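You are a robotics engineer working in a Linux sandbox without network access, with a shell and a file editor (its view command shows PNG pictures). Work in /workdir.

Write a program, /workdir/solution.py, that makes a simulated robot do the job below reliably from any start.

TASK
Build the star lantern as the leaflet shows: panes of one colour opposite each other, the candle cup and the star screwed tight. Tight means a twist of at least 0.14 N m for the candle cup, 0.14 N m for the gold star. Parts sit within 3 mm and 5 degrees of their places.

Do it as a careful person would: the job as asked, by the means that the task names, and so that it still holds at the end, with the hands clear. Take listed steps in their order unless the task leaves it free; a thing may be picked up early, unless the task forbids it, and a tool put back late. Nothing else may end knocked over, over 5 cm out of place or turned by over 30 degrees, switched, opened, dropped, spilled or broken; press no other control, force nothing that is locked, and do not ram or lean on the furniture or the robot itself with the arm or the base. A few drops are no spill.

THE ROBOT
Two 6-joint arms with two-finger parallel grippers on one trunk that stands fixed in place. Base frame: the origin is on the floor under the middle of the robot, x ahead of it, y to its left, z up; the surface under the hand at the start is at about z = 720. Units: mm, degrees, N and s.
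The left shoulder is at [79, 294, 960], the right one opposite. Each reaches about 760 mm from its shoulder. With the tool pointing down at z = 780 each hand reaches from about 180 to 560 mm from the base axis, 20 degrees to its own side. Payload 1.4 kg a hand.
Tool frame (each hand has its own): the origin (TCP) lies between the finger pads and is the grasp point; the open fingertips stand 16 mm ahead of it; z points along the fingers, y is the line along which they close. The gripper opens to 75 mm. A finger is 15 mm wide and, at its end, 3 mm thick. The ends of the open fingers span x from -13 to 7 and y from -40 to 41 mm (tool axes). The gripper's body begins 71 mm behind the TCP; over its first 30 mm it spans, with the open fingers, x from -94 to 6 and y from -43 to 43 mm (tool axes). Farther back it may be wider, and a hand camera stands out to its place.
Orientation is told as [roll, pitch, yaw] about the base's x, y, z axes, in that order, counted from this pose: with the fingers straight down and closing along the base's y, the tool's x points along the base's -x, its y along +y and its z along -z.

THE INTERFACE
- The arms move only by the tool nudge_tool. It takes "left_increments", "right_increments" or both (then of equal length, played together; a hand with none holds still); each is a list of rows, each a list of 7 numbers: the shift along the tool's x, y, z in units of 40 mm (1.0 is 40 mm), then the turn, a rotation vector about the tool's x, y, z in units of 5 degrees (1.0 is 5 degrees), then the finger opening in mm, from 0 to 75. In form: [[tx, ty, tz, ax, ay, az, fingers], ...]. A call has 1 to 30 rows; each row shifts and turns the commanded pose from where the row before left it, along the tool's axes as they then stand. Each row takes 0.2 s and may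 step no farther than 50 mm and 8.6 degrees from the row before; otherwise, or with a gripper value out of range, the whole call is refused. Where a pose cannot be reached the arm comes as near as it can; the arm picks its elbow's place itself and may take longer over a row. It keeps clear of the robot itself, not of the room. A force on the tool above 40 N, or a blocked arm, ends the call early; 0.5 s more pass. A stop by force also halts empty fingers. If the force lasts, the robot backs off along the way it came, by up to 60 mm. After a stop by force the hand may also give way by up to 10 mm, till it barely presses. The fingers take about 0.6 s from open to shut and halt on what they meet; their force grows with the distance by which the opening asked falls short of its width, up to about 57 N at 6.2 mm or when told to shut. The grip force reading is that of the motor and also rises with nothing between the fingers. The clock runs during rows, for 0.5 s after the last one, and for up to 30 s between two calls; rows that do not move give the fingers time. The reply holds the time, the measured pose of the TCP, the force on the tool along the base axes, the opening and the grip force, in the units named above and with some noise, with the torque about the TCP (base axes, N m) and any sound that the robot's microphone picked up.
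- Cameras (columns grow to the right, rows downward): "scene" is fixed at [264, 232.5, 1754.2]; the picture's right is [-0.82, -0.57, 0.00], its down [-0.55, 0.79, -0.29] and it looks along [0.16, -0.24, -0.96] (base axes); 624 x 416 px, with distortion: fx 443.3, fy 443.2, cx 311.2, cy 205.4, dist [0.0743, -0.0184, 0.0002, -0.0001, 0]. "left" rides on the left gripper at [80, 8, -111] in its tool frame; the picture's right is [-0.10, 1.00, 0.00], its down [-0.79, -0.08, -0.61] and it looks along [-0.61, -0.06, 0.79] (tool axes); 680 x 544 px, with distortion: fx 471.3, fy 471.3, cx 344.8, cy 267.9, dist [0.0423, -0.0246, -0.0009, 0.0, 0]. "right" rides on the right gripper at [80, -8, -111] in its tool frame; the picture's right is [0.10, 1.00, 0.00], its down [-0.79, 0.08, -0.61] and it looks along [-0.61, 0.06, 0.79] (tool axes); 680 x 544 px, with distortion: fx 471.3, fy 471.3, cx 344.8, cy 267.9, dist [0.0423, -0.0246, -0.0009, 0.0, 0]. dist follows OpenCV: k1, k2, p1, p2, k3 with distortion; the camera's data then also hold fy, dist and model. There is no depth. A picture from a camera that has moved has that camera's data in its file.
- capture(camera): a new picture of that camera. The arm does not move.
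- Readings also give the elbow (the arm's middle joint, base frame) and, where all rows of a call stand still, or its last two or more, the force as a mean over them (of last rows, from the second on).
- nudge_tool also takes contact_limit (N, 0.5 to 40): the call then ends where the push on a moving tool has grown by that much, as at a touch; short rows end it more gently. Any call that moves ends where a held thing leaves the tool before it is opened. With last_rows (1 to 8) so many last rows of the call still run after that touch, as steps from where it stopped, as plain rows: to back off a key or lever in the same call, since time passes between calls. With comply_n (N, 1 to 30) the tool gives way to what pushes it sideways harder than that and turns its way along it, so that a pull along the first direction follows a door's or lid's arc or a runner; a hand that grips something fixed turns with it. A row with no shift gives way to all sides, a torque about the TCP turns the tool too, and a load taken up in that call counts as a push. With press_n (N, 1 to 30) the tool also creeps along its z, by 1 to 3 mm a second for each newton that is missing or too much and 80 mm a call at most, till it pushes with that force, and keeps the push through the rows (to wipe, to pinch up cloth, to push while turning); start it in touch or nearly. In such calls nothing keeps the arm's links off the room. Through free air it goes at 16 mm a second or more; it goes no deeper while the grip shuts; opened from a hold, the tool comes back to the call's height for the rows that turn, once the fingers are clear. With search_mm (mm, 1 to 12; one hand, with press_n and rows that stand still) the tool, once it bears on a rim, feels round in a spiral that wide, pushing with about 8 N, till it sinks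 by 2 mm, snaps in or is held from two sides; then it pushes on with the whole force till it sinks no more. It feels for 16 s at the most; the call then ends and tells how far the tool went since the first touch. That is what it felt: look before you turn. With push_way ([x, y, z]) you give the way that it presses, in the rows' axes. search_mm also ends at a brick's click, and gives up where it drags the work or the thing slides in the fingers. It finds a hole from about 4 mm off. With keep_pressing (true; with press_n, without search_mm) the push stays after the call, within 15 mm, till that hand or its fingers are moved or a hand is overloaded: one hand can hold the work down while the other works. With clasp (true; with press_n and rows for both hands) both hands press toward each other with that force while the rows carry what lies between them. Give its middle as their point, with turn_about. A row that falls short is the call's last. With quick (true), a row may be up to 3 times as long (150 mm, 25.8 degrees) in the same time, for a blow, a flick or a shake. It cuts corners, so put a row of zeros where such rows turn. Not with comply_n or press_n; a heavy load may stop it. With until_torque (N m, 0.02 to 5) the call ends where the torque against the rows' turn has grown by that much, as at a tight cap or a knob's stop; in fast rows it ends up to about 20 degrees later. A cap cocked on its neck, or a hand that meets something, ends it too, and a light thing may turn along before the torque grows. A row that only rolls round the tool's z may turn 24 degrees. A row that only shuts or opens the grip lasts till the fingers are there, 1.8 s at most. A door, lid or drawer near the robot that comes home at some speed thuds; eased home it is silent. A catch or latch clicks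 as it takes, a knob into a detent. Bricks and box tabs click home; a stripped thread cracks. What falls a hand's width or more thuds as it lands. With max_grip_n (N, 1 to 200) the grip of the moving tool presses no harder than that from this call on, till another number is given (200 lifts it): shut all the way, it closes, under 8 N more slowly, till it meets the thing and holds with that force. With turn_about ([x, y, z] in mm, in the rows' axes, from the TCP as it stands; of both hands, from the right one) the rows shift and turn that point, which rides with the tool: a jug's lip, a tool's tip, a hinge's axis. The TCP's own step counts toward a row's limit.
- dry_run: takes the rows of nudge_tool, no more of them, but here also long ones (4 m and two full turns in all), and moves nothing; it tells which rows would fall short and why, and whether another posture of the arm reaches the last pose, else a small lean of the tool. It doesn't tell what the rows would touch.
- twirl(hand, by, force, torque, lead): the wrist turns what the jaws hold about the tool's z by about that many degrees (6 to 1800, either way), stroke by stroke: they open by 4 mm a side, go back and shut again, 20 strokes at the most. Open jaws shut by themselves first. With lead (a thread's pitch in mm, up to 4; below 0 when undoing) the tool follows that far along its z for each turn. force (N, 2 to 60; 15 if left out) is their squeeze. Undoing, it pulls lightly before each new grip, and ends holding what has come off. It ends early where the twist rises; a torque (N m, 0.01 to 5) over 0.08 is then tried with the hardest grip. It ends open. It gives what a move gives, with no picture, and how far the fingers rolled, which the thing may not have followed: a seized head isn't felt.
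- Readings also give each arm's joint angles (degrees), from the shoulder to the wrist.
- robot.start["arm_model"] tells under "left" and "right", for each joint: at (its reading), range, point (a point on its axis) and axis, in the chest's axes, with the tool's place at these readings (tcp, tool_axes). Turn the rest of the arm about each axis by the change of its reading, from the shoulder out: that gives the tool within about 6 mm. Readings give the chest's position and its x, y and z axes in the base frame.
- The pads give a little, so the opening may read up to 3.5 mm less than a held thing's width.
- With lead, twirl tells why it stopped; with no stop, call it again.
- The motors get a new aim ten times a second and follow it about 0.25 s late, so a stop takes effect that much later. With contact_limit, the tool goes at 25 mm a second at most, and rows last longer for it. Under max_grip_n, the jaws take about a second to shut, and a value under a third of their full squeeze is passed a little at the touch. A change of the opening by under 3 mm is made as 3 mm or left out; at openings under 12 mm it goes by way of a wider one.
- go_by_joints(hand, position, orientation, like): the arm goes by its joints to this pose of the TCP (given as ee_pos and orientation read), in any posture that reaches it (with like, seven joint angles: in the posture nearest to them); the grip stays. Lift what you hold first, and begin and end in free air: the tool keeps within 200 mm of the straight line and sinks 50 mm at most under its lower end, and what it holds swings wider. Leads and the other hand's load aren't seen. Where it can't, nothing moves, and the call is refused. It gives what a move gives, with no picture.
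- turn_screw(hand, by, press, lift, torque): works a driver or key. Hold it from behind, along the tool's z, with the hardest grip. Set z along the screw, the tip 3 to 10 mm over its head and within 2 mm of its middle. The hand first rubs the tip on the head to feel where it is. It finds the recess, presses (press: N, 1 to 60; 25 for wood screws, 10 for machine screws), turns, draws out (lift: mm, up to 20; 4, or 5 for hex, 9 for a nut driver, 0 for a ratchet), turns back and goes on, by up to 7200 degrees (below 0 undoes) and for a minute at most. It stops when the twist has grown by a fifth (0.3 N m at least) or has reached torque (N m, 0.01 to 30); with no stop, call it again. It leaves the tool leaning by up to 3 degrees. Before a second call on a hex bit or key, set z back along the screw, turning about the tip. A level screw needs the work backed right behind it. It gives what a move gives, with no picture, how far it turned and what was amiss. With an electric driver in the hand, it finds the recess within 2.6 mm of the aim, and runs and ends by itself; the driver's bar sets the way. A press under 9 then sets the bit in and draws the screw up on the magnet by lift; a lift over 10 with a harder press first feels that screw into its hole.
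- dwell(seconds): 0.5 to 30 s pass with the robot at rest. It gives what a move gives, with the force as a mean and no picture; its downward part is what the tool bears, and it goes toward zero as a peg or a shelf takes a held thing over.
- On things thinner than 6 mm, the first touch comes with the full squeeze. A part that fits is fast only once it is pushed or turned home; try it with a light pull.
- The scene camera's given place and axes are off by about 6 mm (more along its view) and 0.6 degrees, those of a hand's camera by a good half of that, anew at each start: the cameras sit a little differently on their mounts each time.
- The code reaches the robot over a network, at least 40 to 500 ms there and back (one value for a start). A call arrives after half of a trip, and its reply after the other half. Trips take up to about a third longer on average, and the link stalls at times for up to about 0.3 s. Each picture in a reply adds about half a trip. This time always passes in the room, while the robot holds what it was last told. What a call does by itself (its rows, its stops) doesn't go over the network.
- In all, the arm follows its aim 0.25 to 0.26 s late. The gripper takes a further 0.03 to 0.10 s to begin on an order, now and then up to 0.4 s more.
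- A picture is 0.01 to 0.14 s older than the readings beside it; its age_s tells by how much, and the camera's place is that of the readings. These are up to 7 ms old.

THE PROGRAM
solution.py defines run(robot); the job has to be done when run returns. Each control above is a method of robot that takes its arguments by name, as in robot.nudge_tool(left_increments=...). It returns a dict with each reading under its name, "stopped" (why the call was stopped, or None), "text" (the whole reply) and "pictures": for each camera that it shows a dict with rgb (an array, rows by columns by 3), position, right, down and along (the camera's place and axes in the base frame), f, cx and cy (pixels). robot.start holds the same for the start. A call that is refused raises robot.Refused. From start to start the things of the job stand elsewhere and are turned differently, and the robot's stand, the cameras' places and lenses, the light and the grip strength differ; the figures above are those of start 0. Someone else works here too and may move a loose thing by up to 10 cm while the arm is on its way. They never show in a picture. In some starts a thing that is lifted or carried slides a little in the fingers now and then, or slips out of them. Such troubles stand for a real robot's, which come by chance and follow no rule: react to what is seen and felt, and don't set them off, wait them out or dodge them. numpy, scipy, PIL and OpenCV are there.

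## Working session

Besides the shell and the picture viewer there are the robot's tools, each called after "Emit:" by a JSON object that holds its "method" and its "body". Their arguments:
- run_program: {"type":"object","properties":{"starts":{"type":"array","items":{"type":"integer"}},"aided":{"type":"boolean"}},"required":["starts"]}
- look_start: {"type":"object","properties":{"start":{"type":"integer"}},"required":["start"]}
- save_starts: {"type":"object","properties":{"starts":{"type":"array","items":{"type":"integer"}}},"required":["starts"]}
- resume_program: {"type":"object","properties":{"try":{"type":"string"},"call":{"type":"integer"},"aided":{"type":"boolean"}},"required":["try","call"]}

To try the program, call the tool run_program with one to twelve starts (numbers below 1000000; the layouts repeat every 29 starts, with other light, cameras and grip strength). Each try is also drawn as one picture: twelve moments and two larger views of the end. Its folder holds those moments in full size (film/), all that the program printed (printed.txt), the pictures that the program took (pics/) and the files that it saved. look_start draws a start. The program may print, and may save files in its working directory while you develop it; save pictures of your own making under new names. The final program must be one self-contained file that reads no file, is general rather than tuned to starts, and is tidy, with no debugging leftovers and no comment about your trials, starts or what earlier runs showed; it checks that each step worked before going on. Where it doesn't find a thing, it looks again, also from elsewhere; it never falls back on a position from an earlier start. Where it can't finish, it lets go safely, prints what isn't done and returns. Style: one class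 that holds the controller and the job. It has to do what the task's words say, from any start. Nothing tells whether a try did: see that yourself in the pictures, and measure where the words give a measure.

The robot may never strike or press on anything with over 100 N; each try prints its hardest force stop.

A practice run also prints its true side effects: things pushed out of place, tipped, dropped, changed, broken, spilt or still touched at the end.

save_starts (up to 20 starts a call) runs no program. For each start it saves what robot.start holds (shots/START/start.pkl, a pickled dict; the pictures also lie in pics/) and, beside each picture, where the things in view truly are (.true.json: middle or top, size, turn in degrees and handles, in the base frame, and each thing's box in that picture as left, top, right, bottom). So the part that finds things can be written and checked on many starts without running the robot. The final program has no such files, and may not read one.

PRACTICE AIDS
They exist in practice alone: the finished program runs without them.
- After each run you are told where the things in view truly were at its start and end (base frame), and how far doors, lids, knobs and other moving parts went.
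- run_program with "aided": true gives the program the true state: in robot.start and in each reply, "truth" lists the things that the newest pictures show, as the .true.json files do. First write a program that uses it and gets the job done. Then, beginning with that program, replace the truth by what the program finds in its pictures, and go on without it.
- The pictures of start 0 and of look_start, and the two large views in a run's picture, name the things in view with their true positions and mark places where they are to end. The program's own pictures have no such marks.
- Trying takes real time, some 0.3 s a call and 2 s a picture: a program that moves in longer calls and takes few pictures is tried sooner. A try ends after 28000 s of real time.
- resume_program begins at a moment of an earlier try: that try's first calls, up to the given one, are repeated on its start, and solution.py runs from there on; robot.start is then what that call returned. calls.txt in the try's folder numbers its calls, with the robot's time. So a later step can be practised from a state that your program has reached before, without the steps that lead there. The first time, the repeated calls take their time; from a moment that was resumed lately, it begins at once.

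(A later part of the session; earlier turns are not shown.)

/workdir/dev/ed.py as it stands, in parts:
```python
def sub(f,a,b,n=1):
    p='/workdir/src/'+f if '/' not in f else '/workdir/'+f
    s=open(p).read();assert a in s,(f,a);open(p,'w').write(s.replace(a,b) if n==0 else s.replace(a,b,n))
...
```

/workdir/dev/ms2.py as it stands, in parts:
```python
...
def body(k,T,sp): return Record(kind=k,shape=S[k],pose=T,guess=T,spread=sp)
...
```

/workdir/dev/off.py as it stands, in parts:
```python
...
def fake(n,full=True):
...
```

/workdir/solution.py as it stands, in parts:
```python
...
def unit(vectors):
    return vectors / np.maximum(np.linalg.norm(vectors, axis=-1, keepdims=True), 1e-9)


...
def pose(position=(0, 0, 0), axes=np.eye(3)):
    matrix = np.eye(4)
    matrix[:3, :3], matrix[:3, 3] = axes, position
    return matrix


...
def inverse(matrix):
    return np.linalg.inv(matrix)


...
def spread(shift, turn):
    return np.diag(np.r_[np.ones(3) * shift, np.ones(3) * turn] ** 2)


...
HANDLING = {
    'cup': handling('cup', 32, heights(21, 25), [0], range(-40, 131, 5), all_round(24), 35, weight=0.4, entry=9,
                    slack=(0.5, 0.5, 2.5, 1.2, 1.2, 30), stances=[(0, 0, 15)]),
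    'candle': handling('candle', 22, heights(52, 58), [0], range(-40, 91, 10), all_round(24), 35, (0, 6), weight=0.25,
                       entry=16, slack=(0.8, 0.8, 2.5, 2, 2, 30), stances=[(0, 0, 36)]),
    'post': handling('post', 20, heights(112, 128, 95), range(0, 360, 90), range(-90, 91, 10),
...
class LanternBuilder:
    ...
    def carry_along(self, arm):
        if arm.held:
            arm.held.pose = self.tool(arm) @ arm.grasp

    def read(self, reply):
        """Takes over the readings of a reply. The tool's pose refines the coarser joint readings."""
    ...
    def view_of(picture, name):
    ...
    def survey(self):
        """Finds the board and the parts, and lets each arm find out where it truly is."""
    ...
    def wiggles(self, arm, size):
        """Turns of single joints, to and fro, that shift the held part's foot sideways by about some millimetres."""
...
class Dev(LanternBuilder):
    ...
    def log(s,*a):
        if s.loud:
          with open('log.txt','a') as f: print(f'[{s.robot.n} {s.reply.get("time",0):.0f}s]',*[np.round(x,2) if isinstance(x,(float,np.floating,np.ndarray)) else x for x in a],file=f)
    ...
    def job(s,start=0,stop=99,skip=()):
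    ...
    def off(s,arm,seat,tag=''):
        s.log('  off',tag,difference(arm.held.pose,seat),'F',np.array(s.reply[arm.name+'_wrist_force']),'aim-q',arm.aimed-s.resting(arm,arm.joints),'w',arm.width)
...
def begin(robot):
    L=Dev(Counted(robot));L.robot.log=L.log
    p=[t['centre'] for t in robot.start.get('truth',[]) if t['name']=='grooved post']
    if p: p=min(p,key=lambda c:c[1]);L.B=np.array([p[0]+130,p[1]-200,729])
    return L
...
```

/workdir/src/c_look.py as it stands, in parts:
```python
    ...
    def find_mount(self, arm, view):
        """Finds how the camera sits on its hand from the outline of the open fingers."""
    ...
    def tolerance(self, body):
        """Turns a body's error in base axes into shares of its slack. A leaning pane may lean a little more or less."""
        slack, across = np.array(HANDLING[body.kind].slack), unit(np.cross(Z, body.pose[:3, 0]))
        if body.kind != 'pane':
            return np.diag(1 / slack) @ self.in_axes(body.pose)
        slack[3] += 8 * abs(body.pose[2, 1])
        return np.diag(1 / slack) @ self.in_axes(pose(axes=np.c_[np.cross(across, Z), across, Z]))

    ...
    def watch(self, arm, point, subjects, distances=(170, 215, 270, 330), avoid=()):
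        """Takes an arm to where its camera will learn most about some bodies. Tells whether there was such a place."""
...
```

```bash
cd /workdir; cat src/d_survey.py src/e_choose.py src/e_grip.py
```

```text
    # ---------------------------------------------------------------- finding the parts

    def survey(self):
        """Finds the board and the parts, and lets each arm find out where it truly is."""
        for arm in self.arms:
            self.find_mount(arm, self.view_of(self.robot.start['pictures'][arm.name], arm.name))
            self.anchor(arm)
        board = self.find_board(self.look_over())
        if board is None:
            for arm in self.arms:
                self.follow(arm, [arm.joints, arm.home])
            board = self.find_board(self.look_over())
        if board is None:
            raise Setback('the board is not to be seen')
        self.board, self.base = self.add('board', board.pose), self.add('base', board.pose)
        self.posts = [self.add('post', board.pose @ pose(socket)) for socket in POST_RACK]
        self.panes = [self.add('pane', board.pose @ pose(slot)) for slot in PANE_RACK]
        for arm in self.arms:
            self.travel(arm, arm.home)
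        view = self.look_over()
        self.frame, self.roof, self.candle, self.cup, self.star = loose = [
            self.add(kind) for kind in ('frame', 'roof', 'candle', 'cup', 'star')]
        for part in loose:
            self.find(view, part)
        self.tell_colours(view)
        for arm in self.arms:
            self.calibrate(arm)

    def calibrate(self, arm):
        """Looks at the board from several sides, until the arm's errors are known."""
        views = []
        for spot in [(0, 0, 0), (-90, 170 * arm.side, 0), (-40, 60 * arm.side, 0), (-60, 0, 0), (0, 0, 0)]:
            if len(views) < 3 and self.watch(arm, placed(self.board.pose, spot), [self.base], (340, 400), views):
                view = self.look(arm, [self.star])
                views += [view] * int(view.sure)
        self.travel(arm, arm.home)

    def tell_colours(self, view):
        """Sorts the panes into the two reddest and the two greenest."""
        redness = self.tint(view, 'red') - self.tint(view, 'green')
        grid = np.mgrid[-40:41:5, -1.5:1.6:3, 10:125:5].reshape(3, -1).T

        def judged(pane):
            points = placed(pane.pose, grid)
            pixels = self.project(view, points[self.visible(view, points, self.known())]).round().astype(int)
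            return redness[pixels[:, 1], pixels[:, 0]].sum() / (len(pixels) + 10)

        for pane, colour in zip(sorted(self.panes, key=judged), ('green', 'green', 'red', 'red')):
            pane.colour = colour

    def locate(self, part):
        """Looks for a part: from above with the arms out of the way, then with the hands' cameras."""
        for arm in self.arms:
            self.travel(arm, arm.home)
        for spot in [None, None, (-120, 0), (-120, -150), (-120, 150), (20, -250), (20, 250), (-230, -100), (-230, 100), (60, 0)]:
            if spot is None:
                view = self.look_over()
            else:
                arm = self.arms[int(spot[1] <= 0)]
                if not self.watch(arm, placed(self.board.pose, (*spot, 0)), [], (300, 360)):
                    continue
                view = self.look(arm)
            if self.find(view, part) and self.inspect(part):
                return
        raise Setback(f'the {part.kind} is not to be found')

    def inspect(self, part):
        """Finds out from close by just how a part rests. Tells whether it is there."""
        believed, middle = part.pose, placed(part.pose, part.shape.middle * Z)
        for arm in sorted(self.arms, key=lambda arm: np.linalg.norm(arm.foot - middle)):
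            part.pose, part.firm, part.spread = believed, False, spread(5, 10)
            if not arm.held and self.watch(arm, middle, [part], (215, 270, 330)):
                view = self.look(arm, [part])
                if view.sure and part.kind != 'star' and self.confirm(view, part):
                    return True
                if view.sure and self.find(view, part, middle) and self.confirm(view, part):
                    return True
        part.pose = None
        return False

    # ---------------------------------------------------------------- choosing grips

    @staticmethod
    def poise(postures):
        """How far postures are from a stretched elbow or a folded wrist. Below a third the joints get unsteady."""
        return np.sin(np.radians(np.minimum(postures[..., 2] + 76.2, 90))) * np.tanh(2.3 * np.cos(np.radians(postures[..., 4])))

    def ease(self, arm, tools, width, rises, bodies, steady=0.2):
        """How well the arm can take some tool poses, come and go with open fingers, and rise with shut ones."""
        stages = [tools @ pose(-back * Z) for back in (20, STAND_OFF, 0)] + [lifted(tools, rise) for rise in rises]
        postures = self.reach(arm, np.array(stages))
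        leeway, poise = self.leeway(postures).min(0), np.nan_to_num(self.poise(postures[2:-1]).min(0))
        room = np.where((leeway > 1) & (poise > steady), 8.0, 0)
        for number, stage in enumerate(postures):
            fine = room > 1
            if fine.any():
                room[fine] = np.minimum(room[fine], self.clearance(arm, stage[fine], bodies, width + SPARE * (number < 3)))
        merit = np.sqrt(room.clip(0) / 8) + 0.5 * np.sqrt(leeway.clip(0, 20) / 20) + 4 * poise.clip(0, 0.45) - 1.3
        return np.where(room > 1, merit, -np.inf)

    def rate_grips(self, arm, part, place, rises, wanted=slice(None), turns=None, steady=0.2):
        """For each grip, how well it suits the part in a place, and which of the part's alike turns it needs."""
        way = HANDLING[part.kind]
        turns = way.turns if turns is None else turns
        scores = np.full((len(turns), len(way.grips)), -np.inf)
        scores[:, wanted] = self.ease(arm, (place @ turns)[:, None] @ way.grips[wanted], way.width, rises,
                                      self.obstacles(arm, [part], partner=False), steady)
        return scores.max(0), turns[scores.argmax(0)]

    @staticmethod
    def approaches(part):
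        """The ways onto a seat, best first: where the part meets the lantern and where it is let go, in the seat's frame.

        A pane that cannot be held all the way slides the rest. One that cannot be held upright is set in leaning.
        """
        mouth = pose(HANDLING[part.kind].entry * Z)
        ways = [(mouth, np.eye(4))]
        if part.kind == 'pane':
            ways += [(mouth, pose(height * Z)) for height in (8, 16, 24, 36, 50, 70, 100)]
            ways += [(mouth @ spun(lean, X),) * 2 for lean in (8, -8, 12, 16, -16, 20, 24, 28, 32, 36)]
        return ways

    def ways_to_fit(self, part, seat, takes):
        """For each arm, how well each grip suits the seat, by the best approach that one of the takes allows."""
        way, first, turns = HANDLING[part.kind], None, np.array(all_round(12)) if part.kind == 'star' else None
        for steady, (mouth, berth) in itertools.product((0.33, 0.2) if part.kind == 'pane' else [0.2], self.approaches(part)):
            depth = mouth[2, 3] - berth[2, 3]
            rises = [depth / 2, depth + way.gap, depth + way.hover]
            fits = [self.rate_grips(arm, part, seat @ berth, rises, turns=turns, steady=steady) for arm in self.arms]
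            if any(np.isfinite(take.scores + fits[take.side][0]).any() for take in takes):
                return mouth, berth, fits
            first = first or (any(np.isfinite(scores).any() for scores, _ in fits) and (mouth, berth, fits))
        if not first:
            raise Setback(f'the seat of the {part.kind} is out of reach')
        return first

    def ways_to_take(self, parts):
        """For each part and arm, how well each grip suits. A part that is in a hand has only the grip nearest to its own."""
        way, takes = HANDLING[parts[0].kind], []
        for side, arm in enumerate(self.arms):
            if arm.held:
                apart = inverse(way.turns[:, None] @ way.grips) - arm.grasp
                apart = np.linalg.norm(apart[..., :3, :3], axis=(2, 3)) + np.linalg.norm(apart[..., :3, 3], axis=2) / 100
                return [Record(side=side, part=arm.held, turns=way.turns[apart.argmin(0)],
                               scores=np.where(apart.min(0) == apart.min(), 2.0, -np.inf))]
        for side, part in itertools.product((0, 1), parts):
            scores, turns = self.rate_grips(self.arms[side], part, part.pose, [way.lift])
            outer = np.linalg.norm((part.pose - self.base.pose)[:2, 3]) / 250 - 1 if part.kind == 'post' else 0
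            takes.append(Record(side=side, part=part, scores=scores + outer, turns=turns))
        return takes

    def pair_up(self, takes, puts):
        """The best grip that serves both for taking a part and for putting it somewhere."""
        totals = [take.scores + puts[take.side][0] + HANDLING[take.part.kind].merits for take in takes]
        totals = totals + self.unrest * self.random.normal(size=np.shape(totals))
        number, index = np.unravel_index(np.argmax(totals), np.shape(totals))
        take = takes[number]
        return Record(score=totals[number][index], arm=self.arms[take.side], part=take.part, taken=take.turns[index],
                      grip=HANDLING[take.part.kind].grips[index], turn=puts[take.side][1][index])

    def free_places(self, part):
        """Poses on the board, in random order, in which a part may be set down well clear of the others."""
        spots = placed(self.board.pose, np.mgrid[-190:100:25, -375:376:25, 0:1].reshape(3, -1).T)
        plate = self.board.pose[2, 3]
        bodies = [Record(shape=shape(solids=[solid for solid in body.shape.solids if solid[:, 2].max() > 0]), pose=body.pose)
                  for body in self.resting_things([part])]
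        spots = spots[self.room(spots[:, None] + 5 * Z, np.zeros(1), bodies) > 25]
        for spot in self.random.permutation(np.tile(spots, (4, 1))):
            places = self.ways_to_rest(part, spot, 15)
            place = places[self.random.integers(len(places))]
            points = placed(place, part.shape.cloud)
            x, y, _ = placed(inverse(self.board.pose), points).T
            if x.min() > -208 and x.max() < 118 and np.abs(y).max() < 412 and self.room(
                    np.c_[points[:, :2], np.full(len(points), plate + 4)][None], np.zeros(len(points)), bodies)[0] > 14:
                yield place

    def plan(self, parts, seat):
        """Chooses a part, an arm and a grip: for the seat or, failing that, for a place where it can be gripped anew."""
        way = HANDLING[parts[0].kind]
        takes = self.ways_to_take(parts)
        mouth, berth, fits = self.ways_to_fit(parts[0], seat, takes)
        best = self.pair_up(takes, fits)
        best.mouth, best.berth, best.place = mouth @ best.turn, berth @ best.turn, None
        if best.score > -np.inf:
            return best
        wanted = [np.isfinite([fits[side][0]] + [take.scores for take in takes if take.side == side]).any(0) for side in (0, 1)]
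        for count, place in enumerate(itertools.islice(self.free_places(parts[0]), 250)):
            puts = [self.rate_grips(arm, parts[0], place, [way.lift], mask) for arm, mask in zip(self.arms, wanted)]
            option = self.pair_up(takes, puts)
            onward = max((puts[side][0] + fits[side][0] + way.merits).max() for side in (0, 1))
            option.score, option.place = min(option.score, onward if onward > -np.inf else option.score - 9), place @ option.turn
            best = max(best, option, key=lambda entry: entry.score)
            if best.score > 3.1 - count / 60:
                break
        if best.score == -np.inf:
            raise Setback(f'no grip reaches the {parts[0].kind}')
        return best

    # ---------------------------------------------------------------- taking hold

    def measure(self, views, part, loose=()):
        """Finds a part near its guessed pose in each view by itself, then fits it to all of them at once."""
        free, matches, best = [part, *loose], [], (0, part.pose)
        marks = free + [body for body in self.resting_things(free) if body.firm]
        shift, turn = np.sqrt([part.spread.diagonal()[:3].max(), part.spread.diagonal()[3:5].max()])
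        for view in views:
            part.pose = part.guess
            distance = np.linalg.norm(view.pose[:3, 3] - placed(part.pose, part.shape.middle * Z))
            radius = 4 + 2.5 * min(shift + turn, 14) * view.focal[0] / distance
            found = self.match(view, [part], part, self.draws(part, 10), radius, self.known([part])) > 0.5
            best = max(best, (part.score * min(part.marks, 100), part.pose), key=lambda entry: entry[0])
            matches += [self.matched(view, body, own, 1) for body, own in zip(marks, self.outlines(view, marks, self.known(marks)))
                        if len(own[0]) and (found if body is part else view.fair)]
        part.pose = best[1]
        for width in (12, 4):
            self.solve(matches, [*views, *free], width)
        self.fit(views, marks, [*views, *free], self.known(marks), (2, 1.4, 1, 0.8))

    def confirm(self, view, part):
        """Fits a part at rest anew. Tells whether it is there."""
        before = part.guess = part.pose
        part.spread = spread((1.5, 1.5, 0.5), (1.5, 1.5, 2)) if part.kind in ('post', 'pane') and part.pose[2, 2] > 0.9 else (
            spread(3, 4) if part.kind == 'star' else spread((3, 3, 0.4), (0.3, 0.3, 3)))
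        self.measure([view], part)
        part.firm = part.score > 0.5 and part.marks > 25
        part.pose = part.pose if part.firm else before
        return part.firm

    def aim(self, arm, tool, point, slack, tries=10):
        """Brings the tool to a nearby pose, with a point that rides on it within some slack."""
        goal = self.reach(arm, tool)
        if np.isnan(goal).any():
            raise Setback('out of reach')
        self.anchor(arm)
        if (np.abs(goal - arm.joints) > 1.2).any():
            self.slide(arm, tool)
        return self.trim(arm, goal, point, slack, tries)

    def open_wide(self, arm):
        """Opens an empty hand fully if there is room, which clears its camera's view."""
        if not arm.held and arm.opening < 75 and self.clearance(arm, arm.joints[None], self.obstacles(arm), 75)[0] > 4:
            self.fingers(arm, 75)

    def come_up(self, arm, tool, width):
        """Takes the open hand to where it stands off from a grip."""
        goal = self.reach(arm, tool @ pose(-STAND_OFF * Z))
        if np.isfinite(goal).all() and self.clearance(arm, goal[None], self.obstacles(arm, partner=False), arm.opening)[0] < 10:
            self.fingers(arm, width + SPARE)
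        self.travel(arm, goal)
        self.open_wide(arm)

    def take(self, arm, part, grip):
        """Grips a part, after a look at it from close by, and lifts it."""
        way, expected = HANDLING[part.kind], part.pose
        self.come_up(arm, part.pose @ grip, way.width)
        view = self.look(arm, [part])
        shown = len(self.outlines(view, [part], self.known([part]))[0][0]) > 40
        if shown and not self.confirm(view, part):
            raise Setback(f'the {part.kind} is not where it was')
        if np.abs(difference(part.pose @ grip, expected @ grip)).max() > 9:
            raise Setback(f'the {part.kind} has shifted')
        tool = self.tool(arm) @ arm.mount @ inverse(view.pose) @ part.pose @ grip
        self.fingers(arm, way.width + SPARE)
        self.slide(arm, lifted(tool, 1.5))
        self.aim(arm, tool, tool[:3, 3], np.diag([0.5, 0.8, 0.6, 0.6, 0.5, 0.6]) @ self.in_axes(tool))
        off = difference(np.eye(4), inverse(self.tool(arm)) @ tool)
        if np.abs(off).max() < 5:
            self.fingers(arm, 0, 60)
        arm.held, arm.grasp = part, inverse(grip @ moved(np.eye(4), off * (1, 0, 1, 0, 1, 0)))
        if not -4.5 < arm.width - way.width < 3:
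            self.let_go(arm)
            part.firm = False
            raise Setback(f'the grip on the {part.kind} has missed')
        arm.grasp_doubt, arm.stop = spread((1.5, 0.5, 1.5), (0.7, 2, 0.7)), None
        self.slide(arm, lifted(self.tool(arm), way.lift))
        self.see_grasp(arm)

    def check_hold(self, arm):
        """Raises a setback if the hand has lost its part."""
        part, stop, arm.stop = arm.held, arm.stop, None
        if part and (arm.width < HANDLING[part.kind].width - 6 or 'held thing left' in str(stop)):
            arm.held = part.pose = None
            self.fingers(arm, HANDLING[part.kind].width + SPARE)
            raise Setback(f'the {part.kind} has slipped out of the hand')

    def set_down(self, arm, place):
        """Sets the held part down on the board."""
        part, tool = arm.held, place @ inverse(arm.grasp)
        self.travel(arm, self.reach(arm, lifted(tool, HANDLING[part.kind].lift)))
        self.look(arm)
        self.see_grasp(arm)
        tool = place @ inverse(arm.grasp)
        self.slide(arm, lifted(tool, 6))
        self.aim(arm, lifted(tool, 5), tool[:3, 3], np.diag([0.2, 0.2, 0.4, 0.7, 0.7, 0.3]))
        self.slide(arm, lifted(tool, -3), 0.25)
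        self.let_go(arm)
        part.pose = place
        self.confirm(self.look(arm, [part]), part)

    @staticmethod
    def in_axes(frame):
        return np.kron(np.eye(2), frame[:3, :3].T)

    def see_grasp(self, arm):
        """Finds how the held part sits between the fingers, in the hand's own picture."""
        view, part = self.snap(arm.name), arm.held
        view.pose = self.tool(arm) @ arm.mount
        self.screen(arm, view)
        part.guess, part.spread = part.pose, self.held_spread(arm, 0)
        self.match(view, [part], part, self.draws(part, 12), 20, keep=4)
        if part.score > 0.45 and part.marks > 20:
            arm.grasp = inverse(self.tool(arm)) @ part.pose
        self.carry_along(arm)
        return view

    def held_spread(self, arm, share=1.0):
        """How doubtful the held part's pose is: by its seat in the fingers, and by the arm's errors."""
        tool, foot = self.tool(arm), arm.held.pose[:3, 3]
        lever = np.eye(6)
        lever[:3, 3:] = np.radians(np.cross(np.eye(3), foot - tool[:3, 3])).T
        lever = lever @ self.in_axes(tool).T
        return lever @ arm.grasp_doubt @ lever.T + share * self.tool_doubt(arm, foot)

    def let_go(self, arm):
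        """Opens the fingers and draws them away from the part."""
        part, arm.held, arm.bias = arm.held, None, np.zeros(6)
        self.relax(arm)
        self.fingers(arm, HANDLING[part.kind].width + SPARE)
        self.play(arm, [arm.aimed] * 2)
        self.slide(arm, self.tool(arm) @ pose(-STAND_OFF * Z))
        self.open_wide(arm)
```

```bash
cd /workdir; cat src/f_fit.py src/f_screw.py src/f_steps.py
```

```text
    # ---------------------------------------------------------------- fitting a part

    def seat_now(self, seat, supports):
        """A seat of the base's frame, shifted and turned by as much as the parts that bear it stand off their own."""
        seat = self.base.pose @ seat
        if not supports:
            return seat
        due = [square(5, seat[2, 3], *(self.base.pose @ body.seat)[:2, 3]) for body in supports]
        real = np.concatenate([placed(body.pose @ inverse(self.base.pose @ body.seat), top) for body, top in zip(supports, due)])
        due = np.concatenate(due)
        old, new = (points - points.mean(0) for points in (due, real))
        turn = np.degrees(np.arctan2(np.cross(old, new)[:, 2].sum(), (old * new).sum()))
        return pose(real.mean(0)) @ spun(turn) @ pose(-due.mean(0)) @ seat

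    def loosen(self, supports):
        """Allows for the play of the base in its brackets, and of some parts on their seats."""
        self.base.guess, self.base.spread = self.base.pose, spread((0.6, 0.6, 0.03), (0.03, 0.03, 0.5))
        for body in supports:
            body.guess = self.base.pose @ body.seat
            body.spread = spread(0.3, (0.5, 0.5, 1)) if body.kind == 'post' else spread((0.8, 0.8, 0.3), (0.2, 0.2, 0.8))
        return [self.base, *supports]

    def observe(self, arm, supports, before=None):
        """Measures the held part, and what it is to be fitted to, with both hands' cameras.

        With before, an earlier measurement (pose on the tool as read, doubt) is taken in. Gives the other hand's view.
        """
        part, views = arm.held, [self.look(self.other(arm)), self.look(arm)]
        part.guess, part.spread = part.pose, self.held_spread(arm)
        if before:
            part.guess, part.spread = self.forward(arm, arm.joints) @ before[0], 3 * before[1] + spread(0.25, 0.1)
        expected = part.pose
        self.measure(views, part, self.loosen(supports))
        if part.score < 0.5:
            part.guess, part.spread = expected, 16 * self.held_spread(arm)
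            self.measure(views, part, self.loosen(supports))
        if part.score < 0.45 or part.marks < 25:
            part.pose = expected
            raise Setback(f'the {part.kind} is not seen in the hand')
        arm.grasp = inverse(self.tool(arm)) @ part.pose
        return views[0]

    def line_up(self, arm, mouth, enough):
        """Holds the part above where it meets the lantern, so that the shoulder alone will swing it in.

        A pane has to pass between the posts' tenons on the way. Tells whether the part was there already.
        """
        part = arm.held
        goal = self.reach(arm, mouth @ inverse(arm.grasp))
        if np.isnan(goal).any():
            raise Setback(f'the seat of the {part.kind} is out of reach with this grip')
        swing = self.jacobian(arm, goal, mouth[:3, 3])[:, 1]
        above = self.tool(arm, goal + HANDLING[part.kind].gap / swing[2] * np.eye(6)[1])
        if part.kind == 'pane':
            above = moved(above, -10 * (swing[:3] @ mouth[:3, 0]) / swing[2] * mouth[:3, 0])
        along_swing = np.eye(6)
        along_swing[:2, 2] = -swing[:2] / swing[2]
        weights = self.tolerance(part) @ along_swing
        if np.linalg.norm(weights @ difference(above @ arm.grasp, part.pose)) < enough:
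            return True
        self.aim(arm, above, (above @ arm.grasp)[:3, 3], weights, 8)
        return False

    def bring(self, arm, mouth, supports):
        """Carries the held part over where it meets the lantern and lines it up, as seen from two sides.

        Gives its last measurement, or None if it could not be lined up.
        """
        part, before, views = arm.held, None, []
        self.travel(arm, self.reach(arm, lifted(self.seat_now(mouth, supports), HANDLING[part.kind].hover) @ inverse(arm.grasp)))
        view = self.look(arm)
        part.guess, part.spread = part.pose, self.held_spread(arm)
        self.measure([view], part, self.loosen(supports))
        part.pose, part.spread = part.guess, 3 * part.doubt
        for last in (False, True):
            self.watch(self.other(arm), part.pose[:3, 3] + 10 * Z, [part], avoid=views)
            for attempt in range(7):
                view = self.observe(arm, supports, before)
                last = last or self.vagueness(part) < 0.5
                ready = self.line_up(arm, self.seat_now(mouth, supports), (1.4 if last else 3) + 0.3 * attempt)
                if ready:
                    break
            before, views, part.spread = (inverse(self.forward(arm, arm.joints)) @ part.pose, part.doubt), [view], 3 * part.doubt
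            if last:
                return before if ready else None

    def wiggles(self, arm, size):
        """Turns of single joints, to and fro, that shift the held part's foot sideways by about some millimetres."""
        part, band, turns = arm.held, self.band(arm, arm.joints), []
        effects = self.jacobian(arm, arm.joints, part.pose[:3, 3]) * np.array([1, 1, 1, 0.3, 0.3, 1.5])[:, None]
        across = unit(np.cross(Z, part.pose[:3, 0]))
        for direction in [across] if part.kind == 'pane' else [across, part.pose[:3, 0]]:
            gains = np.abs(direction @ effects[:3])
            joint = (gains / (np.linalg.norm(effects, axis=0) + 0.3) * (1, 0, 0, 1, 1, 1)).argmax()
            turn = (band[joint] + min(size / gains[joint], 2.5)) * np.eye(6)[joint]
            turns += [share * turn for share in (0.6, 0.8, 1, 1, -0.5, -0.7, -0.85, -1, -1, 0.6, 0)]
        return turns

    def swing_in(self, arm, level, sink):
        """Lowers the held part with the shoulder alone, wiggling it if it is held up. Tells whether it has sunk that far."""
        part, shoulder = arm.held, np.eye(6)[1]
        rate = -self.jacobian(arm, arm.joints, part.pose[:3, 3])[2, 1]
        start, band = self.resting(arm, arm.joints), self.band(arm, arm.joints)[1]
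        turn, depth = 0.8 * band, part.pose[2, 3] - level
        for beyond, size in ((6, 0), (10, 2.5), (14, 4.5)):
            turns = np.linspace(turn, band + (depth + beyond) / rate, 3 if size else 4 + int(depth / 3))
            aims = [start + turn * shoulder for turn in turns]
            self.play(arm, aims + ([aims[-1] + wiggle for wiggle in self.wiggles(arm, size)] if size else []))
            self.check_hold(arm)
            turn = turns[-1]
            if part.pose[2, 3] < level - sink:
                return True
        return False

    def press(self, arm, force, point, steps=4):
        """Leans the joints' aims so that a point on the tool bears on what it touches with a force."""
        lean, band = self.lean(arm, arm.joints, force, point), self.band(arm, arm.joints)
        goal = self.resting(arm, arm.joints) + lean + np.clip(lean, -band, band)
        return self.play(arm, np.linspace(arm.aimed, goal, steps + 1)[1:])

    def enter(self, arm, mouth, supports):
        """Gets the held part's foot into its hole or grooves, or over its pegs.

        A part that goes in deep tells by the readings; with a leaning pane or a thread it takes a look.
        """
        part, leans = arm.held, mouth[2, 2] < 0.999
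        shallow = leans or part.kind in THREADED
        for _ in range(6):
            before = self.bring(arm, mouth, supports)
            if before:
                if self.swing_in(arm, self.seat_now(mouth, supports)[2, 3], 4.5 if shallow else 6) and not shallow:
                    return
                try:
                    self.observe(arm, supports, (before[0], before[1] + spread(0.8, 0.4)))
                    off = (part.pose - self.seat_now(mouth, supports))[:3, 3]
                    if off[2] < -(0.9 if leans else 2.2) and np.abs(off[:2]).max() < 3:
                        return
                except Setback:
                    pass
                self.relax(arm)
            self.slide(arm, lifted(self.tool(arm), HANDLING[part.kind].hover + self.seat_now(mouth, supports)[2, 3] - part.pose[2, 3]))
        raise Setback(f'the {part.kind} does not go in')

    def tip_up(self, arm):
        """Opens the fingers round a pane that leans in the mouths of its grooves, and eases it upright with one of them."""
        pane, tool, arm.held, arm.bias = arm.held, lifted(self.tool(arm), -3), None, np.zeros(6)
        self.relax(arm)
        foot, outward = pane.pose[:3, 3], -unit(pane.pose[:3, 2] * (1, 1, 0))
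        lean, side = np.arccos(pane.pose[2, 2]), -np.sign(tool[:3, 1] @ outward)
        wrist = (tool @ inverse(FLANGE))[:3, 3]
        tools = np.array([pose(wrist) @ spun(yaw) @ pose(-wrist) @ tool for yaw in np.arange(-40, 40, 0.25)])
        for opening, share in ((14, 0.9), (22, 0.7), (32, 0.45), (44, 0.2), (44, 0)):
            tips = (tools @ np.array([(x, side * opening / 2, 14, 1) for x in (8.5, -3)]).T)[:, :3].transpose(0, 2, 1) - foot
            misses = np.abs((tips @ outward + tips[..., 2] * np.tan(share * lean)).max(1) + 1.5)
            arm.opening = opening
            self.slide(arm, tools[misses.argmin()], 0.3)
        self.play(arm, [arm.aimed] * 3)
        self.slide(arm, lifted(self.tool(arm), 20))

    def fit_in(self, arm, seat, plan, supports):
        """Puts the held part on its seat and lets go."""
        part = arm.held
        tools = self.base.pose @ seat @ np.array([plan.mouth, plan.berth]) @ inverse(arm.grasp)
        soon = self.reach(arm, np.r_[tools, tools @ pose(-STAND_OFF * Z)])
        arm.soon = soon[self.leeway(soon) > 0]
        self.enter(arm, seat @ plan.mouth, supports)
        if plan.berth[2, 2] < 0.999:
            self.tip_up(arm)
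        else:
            self.slide(arm, self.seat_now(seat @ plan.berth, supports) @ inverse(arm.grasp))
            if plan.berth[2, 3] == 0:
                self.press(arm, -4 * Z, part.pose[:3, 3])
            self.let_go(arm)
        arm.soon = []
        self.check_seat(part, seat @ plan.turn, supports)
        self.travel(self.other(arm), self.other(arm).home)

    def sits(self, part, seat, supports, arms):
        """Whether a part is seen in its place, within the play of its seat."""
        part.pose = part.guess = lifted(self.seat_now(seat, supports), 4 * (part.kind in THREADED and part.seat is None))
        part.spread = spread((1, 1, 2), (0.7, 0.7, 15 if part.kind == 'star' else 3))
        self.measure([self.look(arm, [part]) for arm in arms], part, self.loosen(supports))
        off = np.abs(difference(part.pose, part.guess))
        return part.score > 0.45 and part.marks > 20 and off[:3].max() < 2.5 and off[3:5 + (part.kind == 'post')].max() < 4

    def check_seat(self, part, seat, supports):
        """Looks whether a part that has been let go sits in its place. If so, it belongs to the lantern from now on."""
        for arm in [None, *self.arms]:
            if arm:
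                part.pose, part.spread = part.guess, spread(2, 2)
                self.watch(arm, placed(part.pose, 1.5 * part.shape.middle * Z), [part], (215, 270, 330))
            if self.sits(part, seat, supports, [arm] if arm else self.arms):
                part.seat, part.carrier, part.firm = seat, self.base, True
                self.base.riders.append(part)
                return
        part.firm = False
        raise Setback(f'the {part.kind} is not on its seat')

    # ---------------------------------------------------------------- screwing

    def way_to_turn(self, part):
        """The arm, the grip and the headings that give the longest stroke round a part."""
        yaws, ways = np.arange(180, -180, -10), []
        for arm, (number, (height, tilt)) in itertools.product(self.arms, enumerate(THREADED[part.kind].grips)):
            tools = np.array([held_at(part.pose[:3, 3] + height * Z, yaw, tilt) for yaw in yaws])
            scores = self.ease(arm, tools, HANDLING[part.kind].width, [-4], self.obstacles(arm, [part], partner=False))
            for count in range(3, 12):
                runs = sliding_window_view(scores, count).min(1)
                ways.append((runs.max() + 0.25 * count - 0.1 * number, arm, held_at(height * Z, 0, tilt),
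                             yaws[runs.argmax()], yaws[runs.argmax() + count - 1]))
        score, *way = max(ways, key=lambda entry: entry[0])
        if score == -np.inf:
            raise Setback(f'no arm can turn the {part.kind}')
        return way

    def gap_under(self, part, supports):
        """Measures how far a threaded part still stands above its seat."""
        views = [self.look(arm, [part]) for arm in self.arms]
        part.guess, part.spread = part.pose, spread((0.6, 0.6, 1), (0.5, 0.5, 25 if part.kind == 'star' else 0.1))
        self.measure(views, part, self.loosen(supports))
        if part.score < 0.4:
            raise Setback(f'the {part.kind} is not seen on its stud')
        return part.pose[2, 3] - self.seat_now(part.seat, supports)[2, 3]

    def arc(self, arm, part, grip, start, end):
        """The joint path on which a grip goes round a part from one heading to another."""
        postures = self.reach(arm, np.array([pose(part.pose[:3, 3]) @ spun(yaw) @ grip for yaw in np.linspace(start, end, 24)]))
        return np.r_[[arm.joints], postures[1:][np.isfinite(postures[1:]).all(1)]]

    def stroke(self, arm, part, grip, headings, limits):
        """Grips a part and turns it from heading to heading, until the twist twice passes its limit. Gives the twists."""
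        tool, twists = pose(part.pose[:3, 3]) @ spun(headings[0]) @ grip, []
        self.aim(arm, tool, tool[:3, 3], np.diag([0.5, 0.7, 0.5, 0.5, 0.5, 0.5]) @ self.in_axes(tool), 5)
        self.fingers(arm, 0, TURNING_SQUEEZE)
        heading, over = headings[0], 0
        for goal, limit in zip(headings[1:], limits):
            goal = heading - 4 if over else goal
            self.follow(arm, self.arc(arm, part, grip, heading, goal), 0.7, False,
                        (-THREADED[part.kind].push * Z, part.pose[:3, 3]))
            heading = goal
            twists.append(self.reply[arm.name + '_wrist_torque'][2])
            self.note('chunk', heading, twists[-1], limit, difference(self.tool(arm), pose(part.pose[:3, 3]) @ spun(goal) @ grip), self.reply[arm.name + '_wrist_force'])
            over = over + 1 if twists[-1] > limit else 0
            if over == 2:
                break
        self.relax(arm)
        self.fingers(arm, HANDLING[part.kind].width + SPARE)
        self.play(arm, [arm.aimed] * 2)
        part.pose = part.pose @ spun(heading - headings[0])
        self.follow(arm, self.arc(arm, part, grip, heading, headings[0]), learn=False)
        return np.array(twists), over == 2

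    def screw(self, part, supports):
        """Turns a part down its thread. Near the end it goes in short steps, until it resists with well over the twist asked.

        The first stroke tells what the arm's own friction adds to the twist that is read.
        """
        arm, grip, first, last = self.way_to_turn(part)
        width, steps = HANDLING[part.kind].width, np.linspace(first, last, (first - last) // 13 + 2)
        arm.soon = self.arc(arm, part, grip, first, last)[1::7]
        self.come_up(arm, pose(part.pose[:3, 3]) @ spun(first) @ grip, width)
        self.watch(self.other(arm), part.pose[:3, 3], [part])
        gap = self.gap_under(part, supports)
        self.fingers(arm, width + SPARE)
        limits = self.stroke(arm, part, grip, steps, np.inf + steps)[0] + TIGHT
        for number, turned in enumerate(range(first - last, 2500, first - last)):
            gap = self.gap_under(part, supports) if gap < 2.4 or number % 3 == 0 else gap - 1.25 * (first - last) / 360
            self.note('gap', turned, gap)
            near = gap < 1.4 or turned + first - last > 1000
            if self.stroke(arm, part, grip, steps if near else (first, last), limits if near else [np.inf])[1] and gap < 1.2:
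                self.slide(arm, self.tool(arm) @ pose(-STAND_OFF * Z))
                arm.soon = []
                return
        raise Setback(f'the {part.kind} does not get tight')

    def note(self, *words):
        pass

    # ---------------------------------------------------------------- the job

    def install(self, parts, seat, supports=()):
        """Fetches one of some parts and puts it on a seat, with as many new grips and new attempts as it takes."""
        self.unrest = 0
        for _ in range(10):
            try:
                spare = [part for part in parts if part.seat is None]
                for part in spare:
                    if part.pose is None or not (part.firm or self.inspect(part)):
                        self.locate(part)
                plan = self.plan(spare, self.base.pose @ seat)
                arm, part = plan.arm, plan.part
                part.pose = part.pose @ plan.taken
                if arm.held:
                    arm.grasp = arm.grasp @ plan.taken
                else:
                    self.take(arm, part, plan.grip)
                if plan.place is None:
                    self.fit_in(arm, seat, plan, supports)
                    return part
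                self.set_down(arm, plan.place)
            except Setback as setback:
                self.report(f'{setback}; trying again')
                self.unrest += 0.15
                for arm in self.arms:
                    arm.soon = []
        raise Setback(f'the {parts[0].kind} could not be put in')

    @staticmethod
    def report(words):
        print(words)

    def steps(self):
        """The steps of the leaflet, by name."""
        def put_pane(colour, turn):
            seat = spun(turn) @ SEATS['pane']
            posts = [post for post in self.posts if np.linalg.norm((post.seat - seat)[:2, 3]) < 60]
            self.install([pane for pane in self.panes if pane.colour == colour], seat, posts)

        yield 'candle cup', lambda: self.install([self.cup], SEATS['cup'])
        yield 'screwing the cup tight', lambda: self.screw(self.cup, [])
        yield 'candle', lambda: self.install([self.candle], SEATS['candle'])
        for name, turn in (('far right', 0), ('far left', 90), ('near right', -90), ('near left', 180)):
            yield name + ' post', lambda: self.install(self.posts, spun(turn) @ SEATS['post'])
        for name, colour, turn in (('far', 'red', -90), ('near', 'red', 90), ('left', 'green', 0), ('right', 'green', 180)):
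            yield f'{name} {colour} pane', lambda: put_pane(colour, turn)
        yield 'top frame', lambda: self.install([self.frame], SEATS['frame'], self.posts)
        yield 'roof', lambda: self.install([self.roof], SEATS['roof'], [self.frame])
        yield 'gold star', lambda: self.install([self.star], SEATS['star'], [self.roof])
        yield 'screwing the star tight', lambda: self.screw(self.star, [self.roof])
```

```bash
cd /workdir; cat dev/devrun.py dev/off.py dev/build.sh; nproc; ls runs
```

```text
exec(open('/workdir/dev/dv.py').read())
KIND={'short candle':'candle','grooved post':'post','red pane':'pane','green pane':'pane','top frame':'frame','tin roof':'roof','candle cup':'cup','gold star':'star','lantern base':'base'}
class Counted:
    def __init__(s,robot,n=0): s.r=robot;s.n=n;s.start=robot.start;s.Refused=robot.Refused;s.truth={};s.log=None
    def __getattr__(s,k):
        f=getattr(s.r,k)
        def g(**kw):
            try: r=f(**kw)
            except s.Refused as e:
                if s.log: s.log('REFUSED',k,str(e)[:300])
                raise
            s.n+=1
            if isinstance(r,dict):
                if r.get('stopped') and s.log: s.log('STOP',k,r['stopped'])
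                if 'truth' in r: s.last_truth=r['truth']
                t=r.get('text','')
                if s.log and r.get('sound'): s.log('SOUND',r.get('sound'))
            return r
        return g
class Dev(LanternBuilder):
    loud=1
    def log(s,*a):
        if s.loud:
          with open('log.txt','a') as f: print(f'[{s.robot.n} {s.reply.get("time",0):.0f}s]',*[np.round(x,2) if isinstance(x,(float,np.floating,np.ndarray)) else x for x in a],file=f)
    def say(s,*a):
        s.log(*a);print(*[np.round(x,2) if isinstance(x,(float,np.floating,np.ndarray)) else x for x in a])
    def follow(s,arm,path,*a,**k):
        r=super().follow(arm,path,*a,**k);d=arm.joints-np.array(path)[-1]
        if r and (np.abs(d)>2).any(): s.log('SHORT',arm.name,d,'goal',np.array(path)[-1],s.reply['text'].split('\n')[0][:250])
        return r
    def play(s,arm,aims,**k):
        a0,q0,n=arm.aimed,arm.joints,s.robot.n;r=super().play(arm,aims,**k)
        if not getattr(s,'offline',0):
            with open('plays.pkl','ab') as f: pickle.dump(dict(n=n,arm=arm.name,a0=a0,q0=q0,aims=np.array(aims),q1=arm.joints,raw=s.reply[arm.name+'_joint angles'],ok=r,held=arm.held and arm.held.kind,tag=getattr(s,'tag',None),F=s.reply[arm.name+'_wrist_force'],T=s.reply[arm.name+'_wrist_torque'],w=arm.width,t=s.reply['time'],text=s.reply['text'].split('\ntime')[0][:300] if not s.reply['text'].startswith('time') else '',rest=s.resting(arm,q0)-q0,kick=arm.kick.copy()),f)
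        return r
    def note(s,*a): s.log('NOTE',*a)
    def report(s,w): s.log('REPORT',w);print(s.robot.n,w)
    def plan(s,parts,seat):
        t=time.process_time();P=super().plan(parts,seat);z=P.grip[:3,2]
        s.log('PLAN',P.part.kind,P.arm.name,P.score,'grip',P.grip[:3,3],'tilt %.0f'%np.degrees(np.arccos(-z[2])),'via' if P.place is not None else 'berth h%.0f lean%.0f'%(P.berth[2,3],np.degrees(np.arccos(P.berth[2,2]))),'cpu %.0f'%(time.process_time()-t));return P
    def line_up(s,arm,mouth,enough):
        d=difference(arm.held.pose,mouth);r=super().line_up(arm,mouth,enough);s.mouth=mouth;s.log('  line',r,d);return r
    def swing_in(s,arm,level,sink):
        n=s.robot.n;r=super().swing_in(arm,level,sink);s.off(arm,s.mouth,f'SWUNG{s.robot.n-n} {r}');return r
    def observe(s,arm,supports,before=None):
        v=super().observe(arm,supports,before)
        if getattr(s,'mouth',None) is not None: s.log('   obs',difference(arm.held.pose,s.mouth),'base',difference(s.base.pose,s.board.pose)[[0,1,5]],*[difference(b.pose,s.base.pose@b.seat)[3:] for b in supports])
        return v
    def slide(s,arm,goal,*a,**k):
        r=super().slide(arm,goal,*a,**k)
        if getattr(s,'film',0):
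            s.log('  slid',difference(s.tool(arm),goal),'F',np.array(s.reply[arm.name+'_wrist_force']),'w',arm.width);s.look(s.other(arm))
        return r
    def tip_up(s,arm):
        s.film=0
        try: super().tip_up(arm)
        finally: s.film=0
    def let_go(s,arm):
        if getattr(s,'mouth',None) is not None: s.off(arm,s.mouth,'LETGO')
        s.mouth=None;super().let_go(arm)
    def check_seat(s,part,seat,supports):
        try: super().check_seat(part,seat,supports)
        finally: s.log('SEAT',part.kind,part.score,None if part.pose is None else difference(part.pose,s.base.pose@seat))
    def take(s,arm,part,grip):
        super().take(arm,part,grip);s.log('TOOK',part.kind,arm.width,s.reply[arm.name+'_grip_force'])
        if getattr(s,'weigh',0) and part.kind in ('frame','roof','pane'):
            s.slide(arm,lifted(s.tool(arm),25));s.anchor(arm);q=arm.joints;a=s.resting(arm,q);b=s.band(arm,q)*(0,0,0,1,0,0);e=[]
            for w in (1,-1):
                s.play(arm,[*np.linspace(arm.aimed,a+w*2.2*b,8)[1:],a+w*2.2*b]);e.append((arm.aimed-a-(arm.joints-q))[3])
            s.relax(arm);per=s.lean(arm,q,Z,placed(part.pose,part.shape.middle*Z))[3];s.log('WEIGH',part.kind,HANDLING[part.kind].weight+np.mean(e)/per,'per',per,'half',(e[0]-e[1])/2,b[3])
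    def job(s,start=0,stop=99,skip=()):
        for k,(name,step) in enumerate(s.steps()):
            if start<=k<stop and k not in skip:
                s.check(f'step{k}');s.log('STEP',k,name,'cpu %.0f'%time.process_time())
                try: step()
                except Setback as e: s.say('FAILED',k,name,e);return
                except Exception as e:
                    import traceback;s.log('CRASH',traceback.format_exc()[-900:]);s.say('CRASH',k,repr(e)[:80]);return
        s.check(f'step{min(stop,k+1)}');s.say('done',s.robot.n,'calls',s.reply['time'],'s cpu %.0f'%time.process_time())
    def keep(s,view,bodies=None):
        os.makedirs('v',exist_ok=True)
        bodies=s.known() if bodies is None else bodies
        pts=[s.project(view,placed(b.pose,m[0])) for b,m in zip(bodies,s.outlines(view,bodies,[],3))]
        pickle.dump((view.shot,view.name,np.concatenate(pts).astype(np.float32),s.project(view,np.array(getattr(s,'focus',None) if getattr(s,'focus',None) is not None else s.base.pose[:3,3]))),open(f'v/{view.n:04d}.pkl','wb'))
    def snap(s,name):
        s.check(f'{s.robot.n:04d}',True);v=super().snap(name);v.n=s.robot.n;v.shot=s.robot.shots=vars(s.robot).get('shots',-1)+1;return v
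    def look(s,arm,unsure=()):
        t=time.process_time();p=s.tool(arm)@arm.mount;v=super().look(arm,unsure)
        s.log('look',arm.name,'sure' if v.sure else 'fair' if v.fair else 'UNSURE',v.score,v.marks,'chg',difference(v.pose,p),'cpu %.1f'%(time.process_time()-t));s.keep(v);return v
    def measure(s,views,b,loose=()):
        p=b.guess;super().measure(views,b,loose);s.focus=placed(b.pose,b.shape.middle*Z)
        s.log('  measure',b.kind,b.score,b.marks,'chg',difference(b.pose,p),'vague',s.vagueness(b),'true',s.true(b))
        for v in views: s.keep(v)
    def see_grasp(s,arm):
        p=arm.grasp;v=super().see_grasp(arm);b=arm.held;s.focus=s.tool(arm)[:3,3];s.log('  grasp',b.score,b.marks,'chg',difference(arm.grasp,p),'w',arm.width);s.keep(v,[b]);return v
    def trim(s,arm,goal,point,weights,tries=10):
        n=s.robot.n;j=s.jacobian(arm,goal,point);m=j@(goal-arm.joints);s.tag='trim';r=super().trim(arm,goal,point,weights,tries);s.tag=None
        s.log('  trim',r,s.robot.n-n,m,'->',j@(goal-arm.joints));return r
    def off(s,arm,seat,tag=''):
        s.log('  off',tag,difference(arm.held.pose,seat),'F',np.array(s.reply[arm.name+'_wrist_force']),'aim-q',arm.aimed-s.resting(arm,arm.joints),'w',arm.width)
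    def true(s,part):
        """truth of the nearest thing of that kind in the newest picture: centre relative to the base, tilt, yaw"""
        th=getattr(s.robot,'last_truth',None) if 'last_truth' in vars(s.robot) else None
        if not th or part.pose is None: return None
        if isinstance(th,dict): th=th.get('things',th)
        c=[t for t in th if KIND.get(t['name'])==part.kind]
        if not c or getattr(s,'B',None) is None: return None
        mine=pose(s.B)@inverse(s.board.pose)@part.pose
        t=min(c,key=lambda t:np.linalg.norm(np.array(t['centre'])-mine[:3,3]-part.shape.middle*mine[:3,2]))
        return str(np.round(np.array(t['centre'])-placed(mine,(0,0,t['size'][2]/2)),1))+f" t{t.get('tilt')} y{t.get('yaw')}"
    def check(s,name,quiet=False):
        if getattr(s,'offline',0): return
        os.makedirs('ck',exist_ok=True)
        st={k:v for k,v in vars(s).items() if k!='robot'};st['reply']={k:v for k,v in s.reply.items() if k!='pictures'};st['n']=s.robot.n;st['shots']=vars(s.robot).get('shots',-1)+1
        class P(pickle.Pickler):
            def persistent_id(p,o):
                for k,v in SHAPES.items():
                    if o is v: return k
        with open(f'ck/{name}.pkl','wb') as f: P(f).dump(st)
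        if not quiet: s.log('CHECKPOINT',name,s.robot.n)
def restore(robot,path):
    class U(pickle.Unpickler):
        def persistent_load(p,k): return SHAPES[k]
    st=U(open(path,'rb')).load();L=Dev.__new__(Dev);L.robot=Counted(robot,st.pop('n'));vars(L).update(st);L.unrest=0;[vars(a).setdefault(k,v) for a in L.arms for k,v in dict(adrift=False,bias=np.zeros(6)).items()];[vars(a).update(wear=np.ones(6),kick=np.tile([1.4,1.15,1.15,1.1,1.2,1.15],(2,1))) for a in L.arms if not hasattr(a,'wear')];L.robot.log=L.log;return L
def begin(robot):
    L=Dev(Counted(robot));L.robot.log=L.log
    p=[t['centre'] for t in robot.start.get('truth',[]) if t['name']=='grooved post']
    if p: p=min(p,key=lambda c:c[1]);L.B=np.array([p[0]+130,p[1]-200,729])
    return L
def pics_of(run):
    import glob
    return [f for f in sorted(glob.glob(run+'/pics/*.png'),key=lambda f:int(os.path.basename(f).split('_')[0])) if not os.path.basename(f).startswith('000_')]
def replay(run,n):
    """the state just before the capture that is call n, with a robot that hands out the run's pictures from there on"""
    import json
    files=pics_of(run)
    def capture(camera):
        f=files[L.shots];L.shots+=1;d=json.load(open(f[:-3]+'json'));assert camera in f,(camera,f)
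        return {'pictures':{camera:{**d,'rgb':cv2.imread(f)[...,::-1]}}}
    L=restore(Record(start=None,Refused=KeyError,capture=capture),f'{run}/ck/{n-1:04d}.pkl');L.offline=1
    L.log=lambda *a:print(*[np.round(x,2) if isinstance(x,(float,np.floating,np.ndarray)) else x for x in a]);L.keep=lambda *a,**k:0
    return L

def plays(run):
    out=[]
    with open(run+'/plays.pkl','rb') as f:
        while True:
            try: out.append(pickle.load(f))
            except EOFError: return out
exec(open('/workdir/dev/lib.py').read())
import json
def truth(n):
    seen={}
    for c in('scene','left','right'):
        for t in json.load(open(f'/workdir/shots/{n}/pics/000_{c}.true.json'))['things']: seen[(t['name'],tuple(t['centre']))]=t
    return list(seen.values())
def fake(n,full=True):
    st=pickle.load(open(f'/workdir/shots/{n}/start.pkl','rb'))
    L=LanternBuilder(Record(start=st,capture=lambda camera:st))
    if not full: return L
    th=truth(n);p=min((t['centre'] for t in th if t['name']=='grooved post'),key=lambda c:c[1]);B=np.array([p[0]+130,p[1]-200,729])
    L.board,L.base=L.add('board',pose(B)),L.add('base',pose(B))
    L.posts=[L.add('post',pose(B+s)) for s in POST_RACK];L.panes=[L.add('pane',pose(B+s)) for s in PANE_RACK]
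    for t in th:
        k=KIND.get(t['name'])
        if k in('cup','candle','frame','roof','star'):
            R=rotation([0,0,t['yaw']])@rotation([t['tilt'] if k=='star' else 0,0,0])
            setattr(L,k,L.add(k,pose(np.array(t['centre'])-R[:,2]*t['size'][2]/2,R)))
    for p,c in zip(L.panes,('red','green')*2): p.colour=c
    for a in L.arms: a.joints=a.home.copy()
    return L
#!/bin/bash
# usage: build.sh script.py  (dev build)   |  build.sh final
cd /workdir/src
F="a_head.py a_const.py a_parts.py b0_init.py b_kin.py b_arm.py b_plan.py c_vision.py c_look.py $(ls d_*.py e_*.py f_*.py 2>/dev/null)"
if [ "$1" = final ]; then cat $F z_run.py > ../solution.py; else cat $F ../dev/devrun.py ../$1 > ../solution.py; fi
cat $F ../dev/devrun.py > ../dev/lib.py
python -m py_compile ../solution.py && wc -l ../solution.py
2
003_start0
004_start0
005_start0
006_start0
007_start0
008_start0
009_start0
009_start1
009_start2
009_start3
010_start0
011_start0
012_start0
013_start0
014_start0
015_start0
016_start0
017_start0
018_start0
019_start0
020_start0
020_start1
020_start4
021_start0
022_start0
023_start0
023_start1
023_start4
024_start0
025_start0
026_start0
026_start10
026_start5
027_start1
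028_start10
029_start1
030_start0
030_start1
030_start3
030_start4
030_start5
030_start6
030_start9
```

```bash
cd /workdir; cat dev/ed.py; python - <<'E'
import sys;sys.path.insert(0,'dev')
from ed import *
sub('src/c_look.py',"""        slack, across = np.array(HANDLING[body.kind].slack), unit(np.cross(Z, body.pose[:3, 0]))
""","""        if body.kind not in HANDLING:
            return np.eye(6)
        slack, across = np.array(HANDLING[body.kind].slack), unit(np.cross(Z, body.pose[:3, 0]))
""")
E
cat > t/j2.py <<'E'
def run(robot):
    n=int(os.getcwd().split('start')[-1]);L=begin(robot);L.weigh=1
    try: L.survey()
    except Exception as e:
        import traceback;L.log('CRASH',traceback.format_exc()[-900:]);print('CRASH',repr(e)[:80]);return
    L.log([p.colour for p in L.panes])
    if n in (3,5,6): L.job(3,11)
    else: L.job(3,15,skip=(7,8,9,10))
E
dev/build.sh t/j2.py; python -m pyflakes solution.py 2>&1 | head; cat > tmp/sm.py <<'E'
exec(open('/workdir/dev/off.py').read())
L=fake(0)
for a in L.arms:
    L.find_mount(a,L.view_of(L.robot.start['pictures'][a.name],a.name))
a=L.arms[0]
L.travel=lambda arm,goal,path=None: setattr(arm,'joints',goal)
L.open_wide=lambda arm:0
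L.base.spread=spread(1,1)
print(L.watch(a,L.base.pose[:3,3],[L.base],(340,400)),a.joints)
for part in (L.posts[0],L.panes[0],L.frame,L.roof,L.star):
    part.spread=spread(2,2)
    print(part.kind,L.watch(a,part.pose[:3,3],[part]))
    a.held=part;a.grasp=inverse(HANDLING[part.kind].grips[0]);L.carry_along(a)
    print(np.round(L.wiggles(a,2.5)[2],2));a.held=None
E
python tmp/sm.py
```

```text
def sub(f,a,b,n=1):
    p='/workdir/src/'+f if '/' not in f else '/workdir/'+f
    s=open(p).read();assert a in s,(f,a);open(p,'w').write(s.replace(a,b) if n==0 else s.replace(a,b,n))
def between(f,a,b,new):
    p='/workdir/src/'+f if '/' not in f else '/workdir/'+f
    s=open(p).read();i=s.index(a);j=s.index(b,i+1) if b else len(s);open(p,'w').write(s[:i]+new+s[j:])
1996 ../solution.py
python3.13: No module named pyflakes
True [  1.72  22.27 -17.49 -36.08   6.99  11.32]
post True
[0.78 0.   0.   0.   0.   0.  ]
pane True
[0.   0.   0.   1.25 0.   0.  ]
frame True
[0.82 0.   0.   0.   0.   0.  ]
roof True
[0.   0.   0.   1.43 0.   0.  ]
star True
[0.88 0.   0.   0.   0.   0.  ]
```

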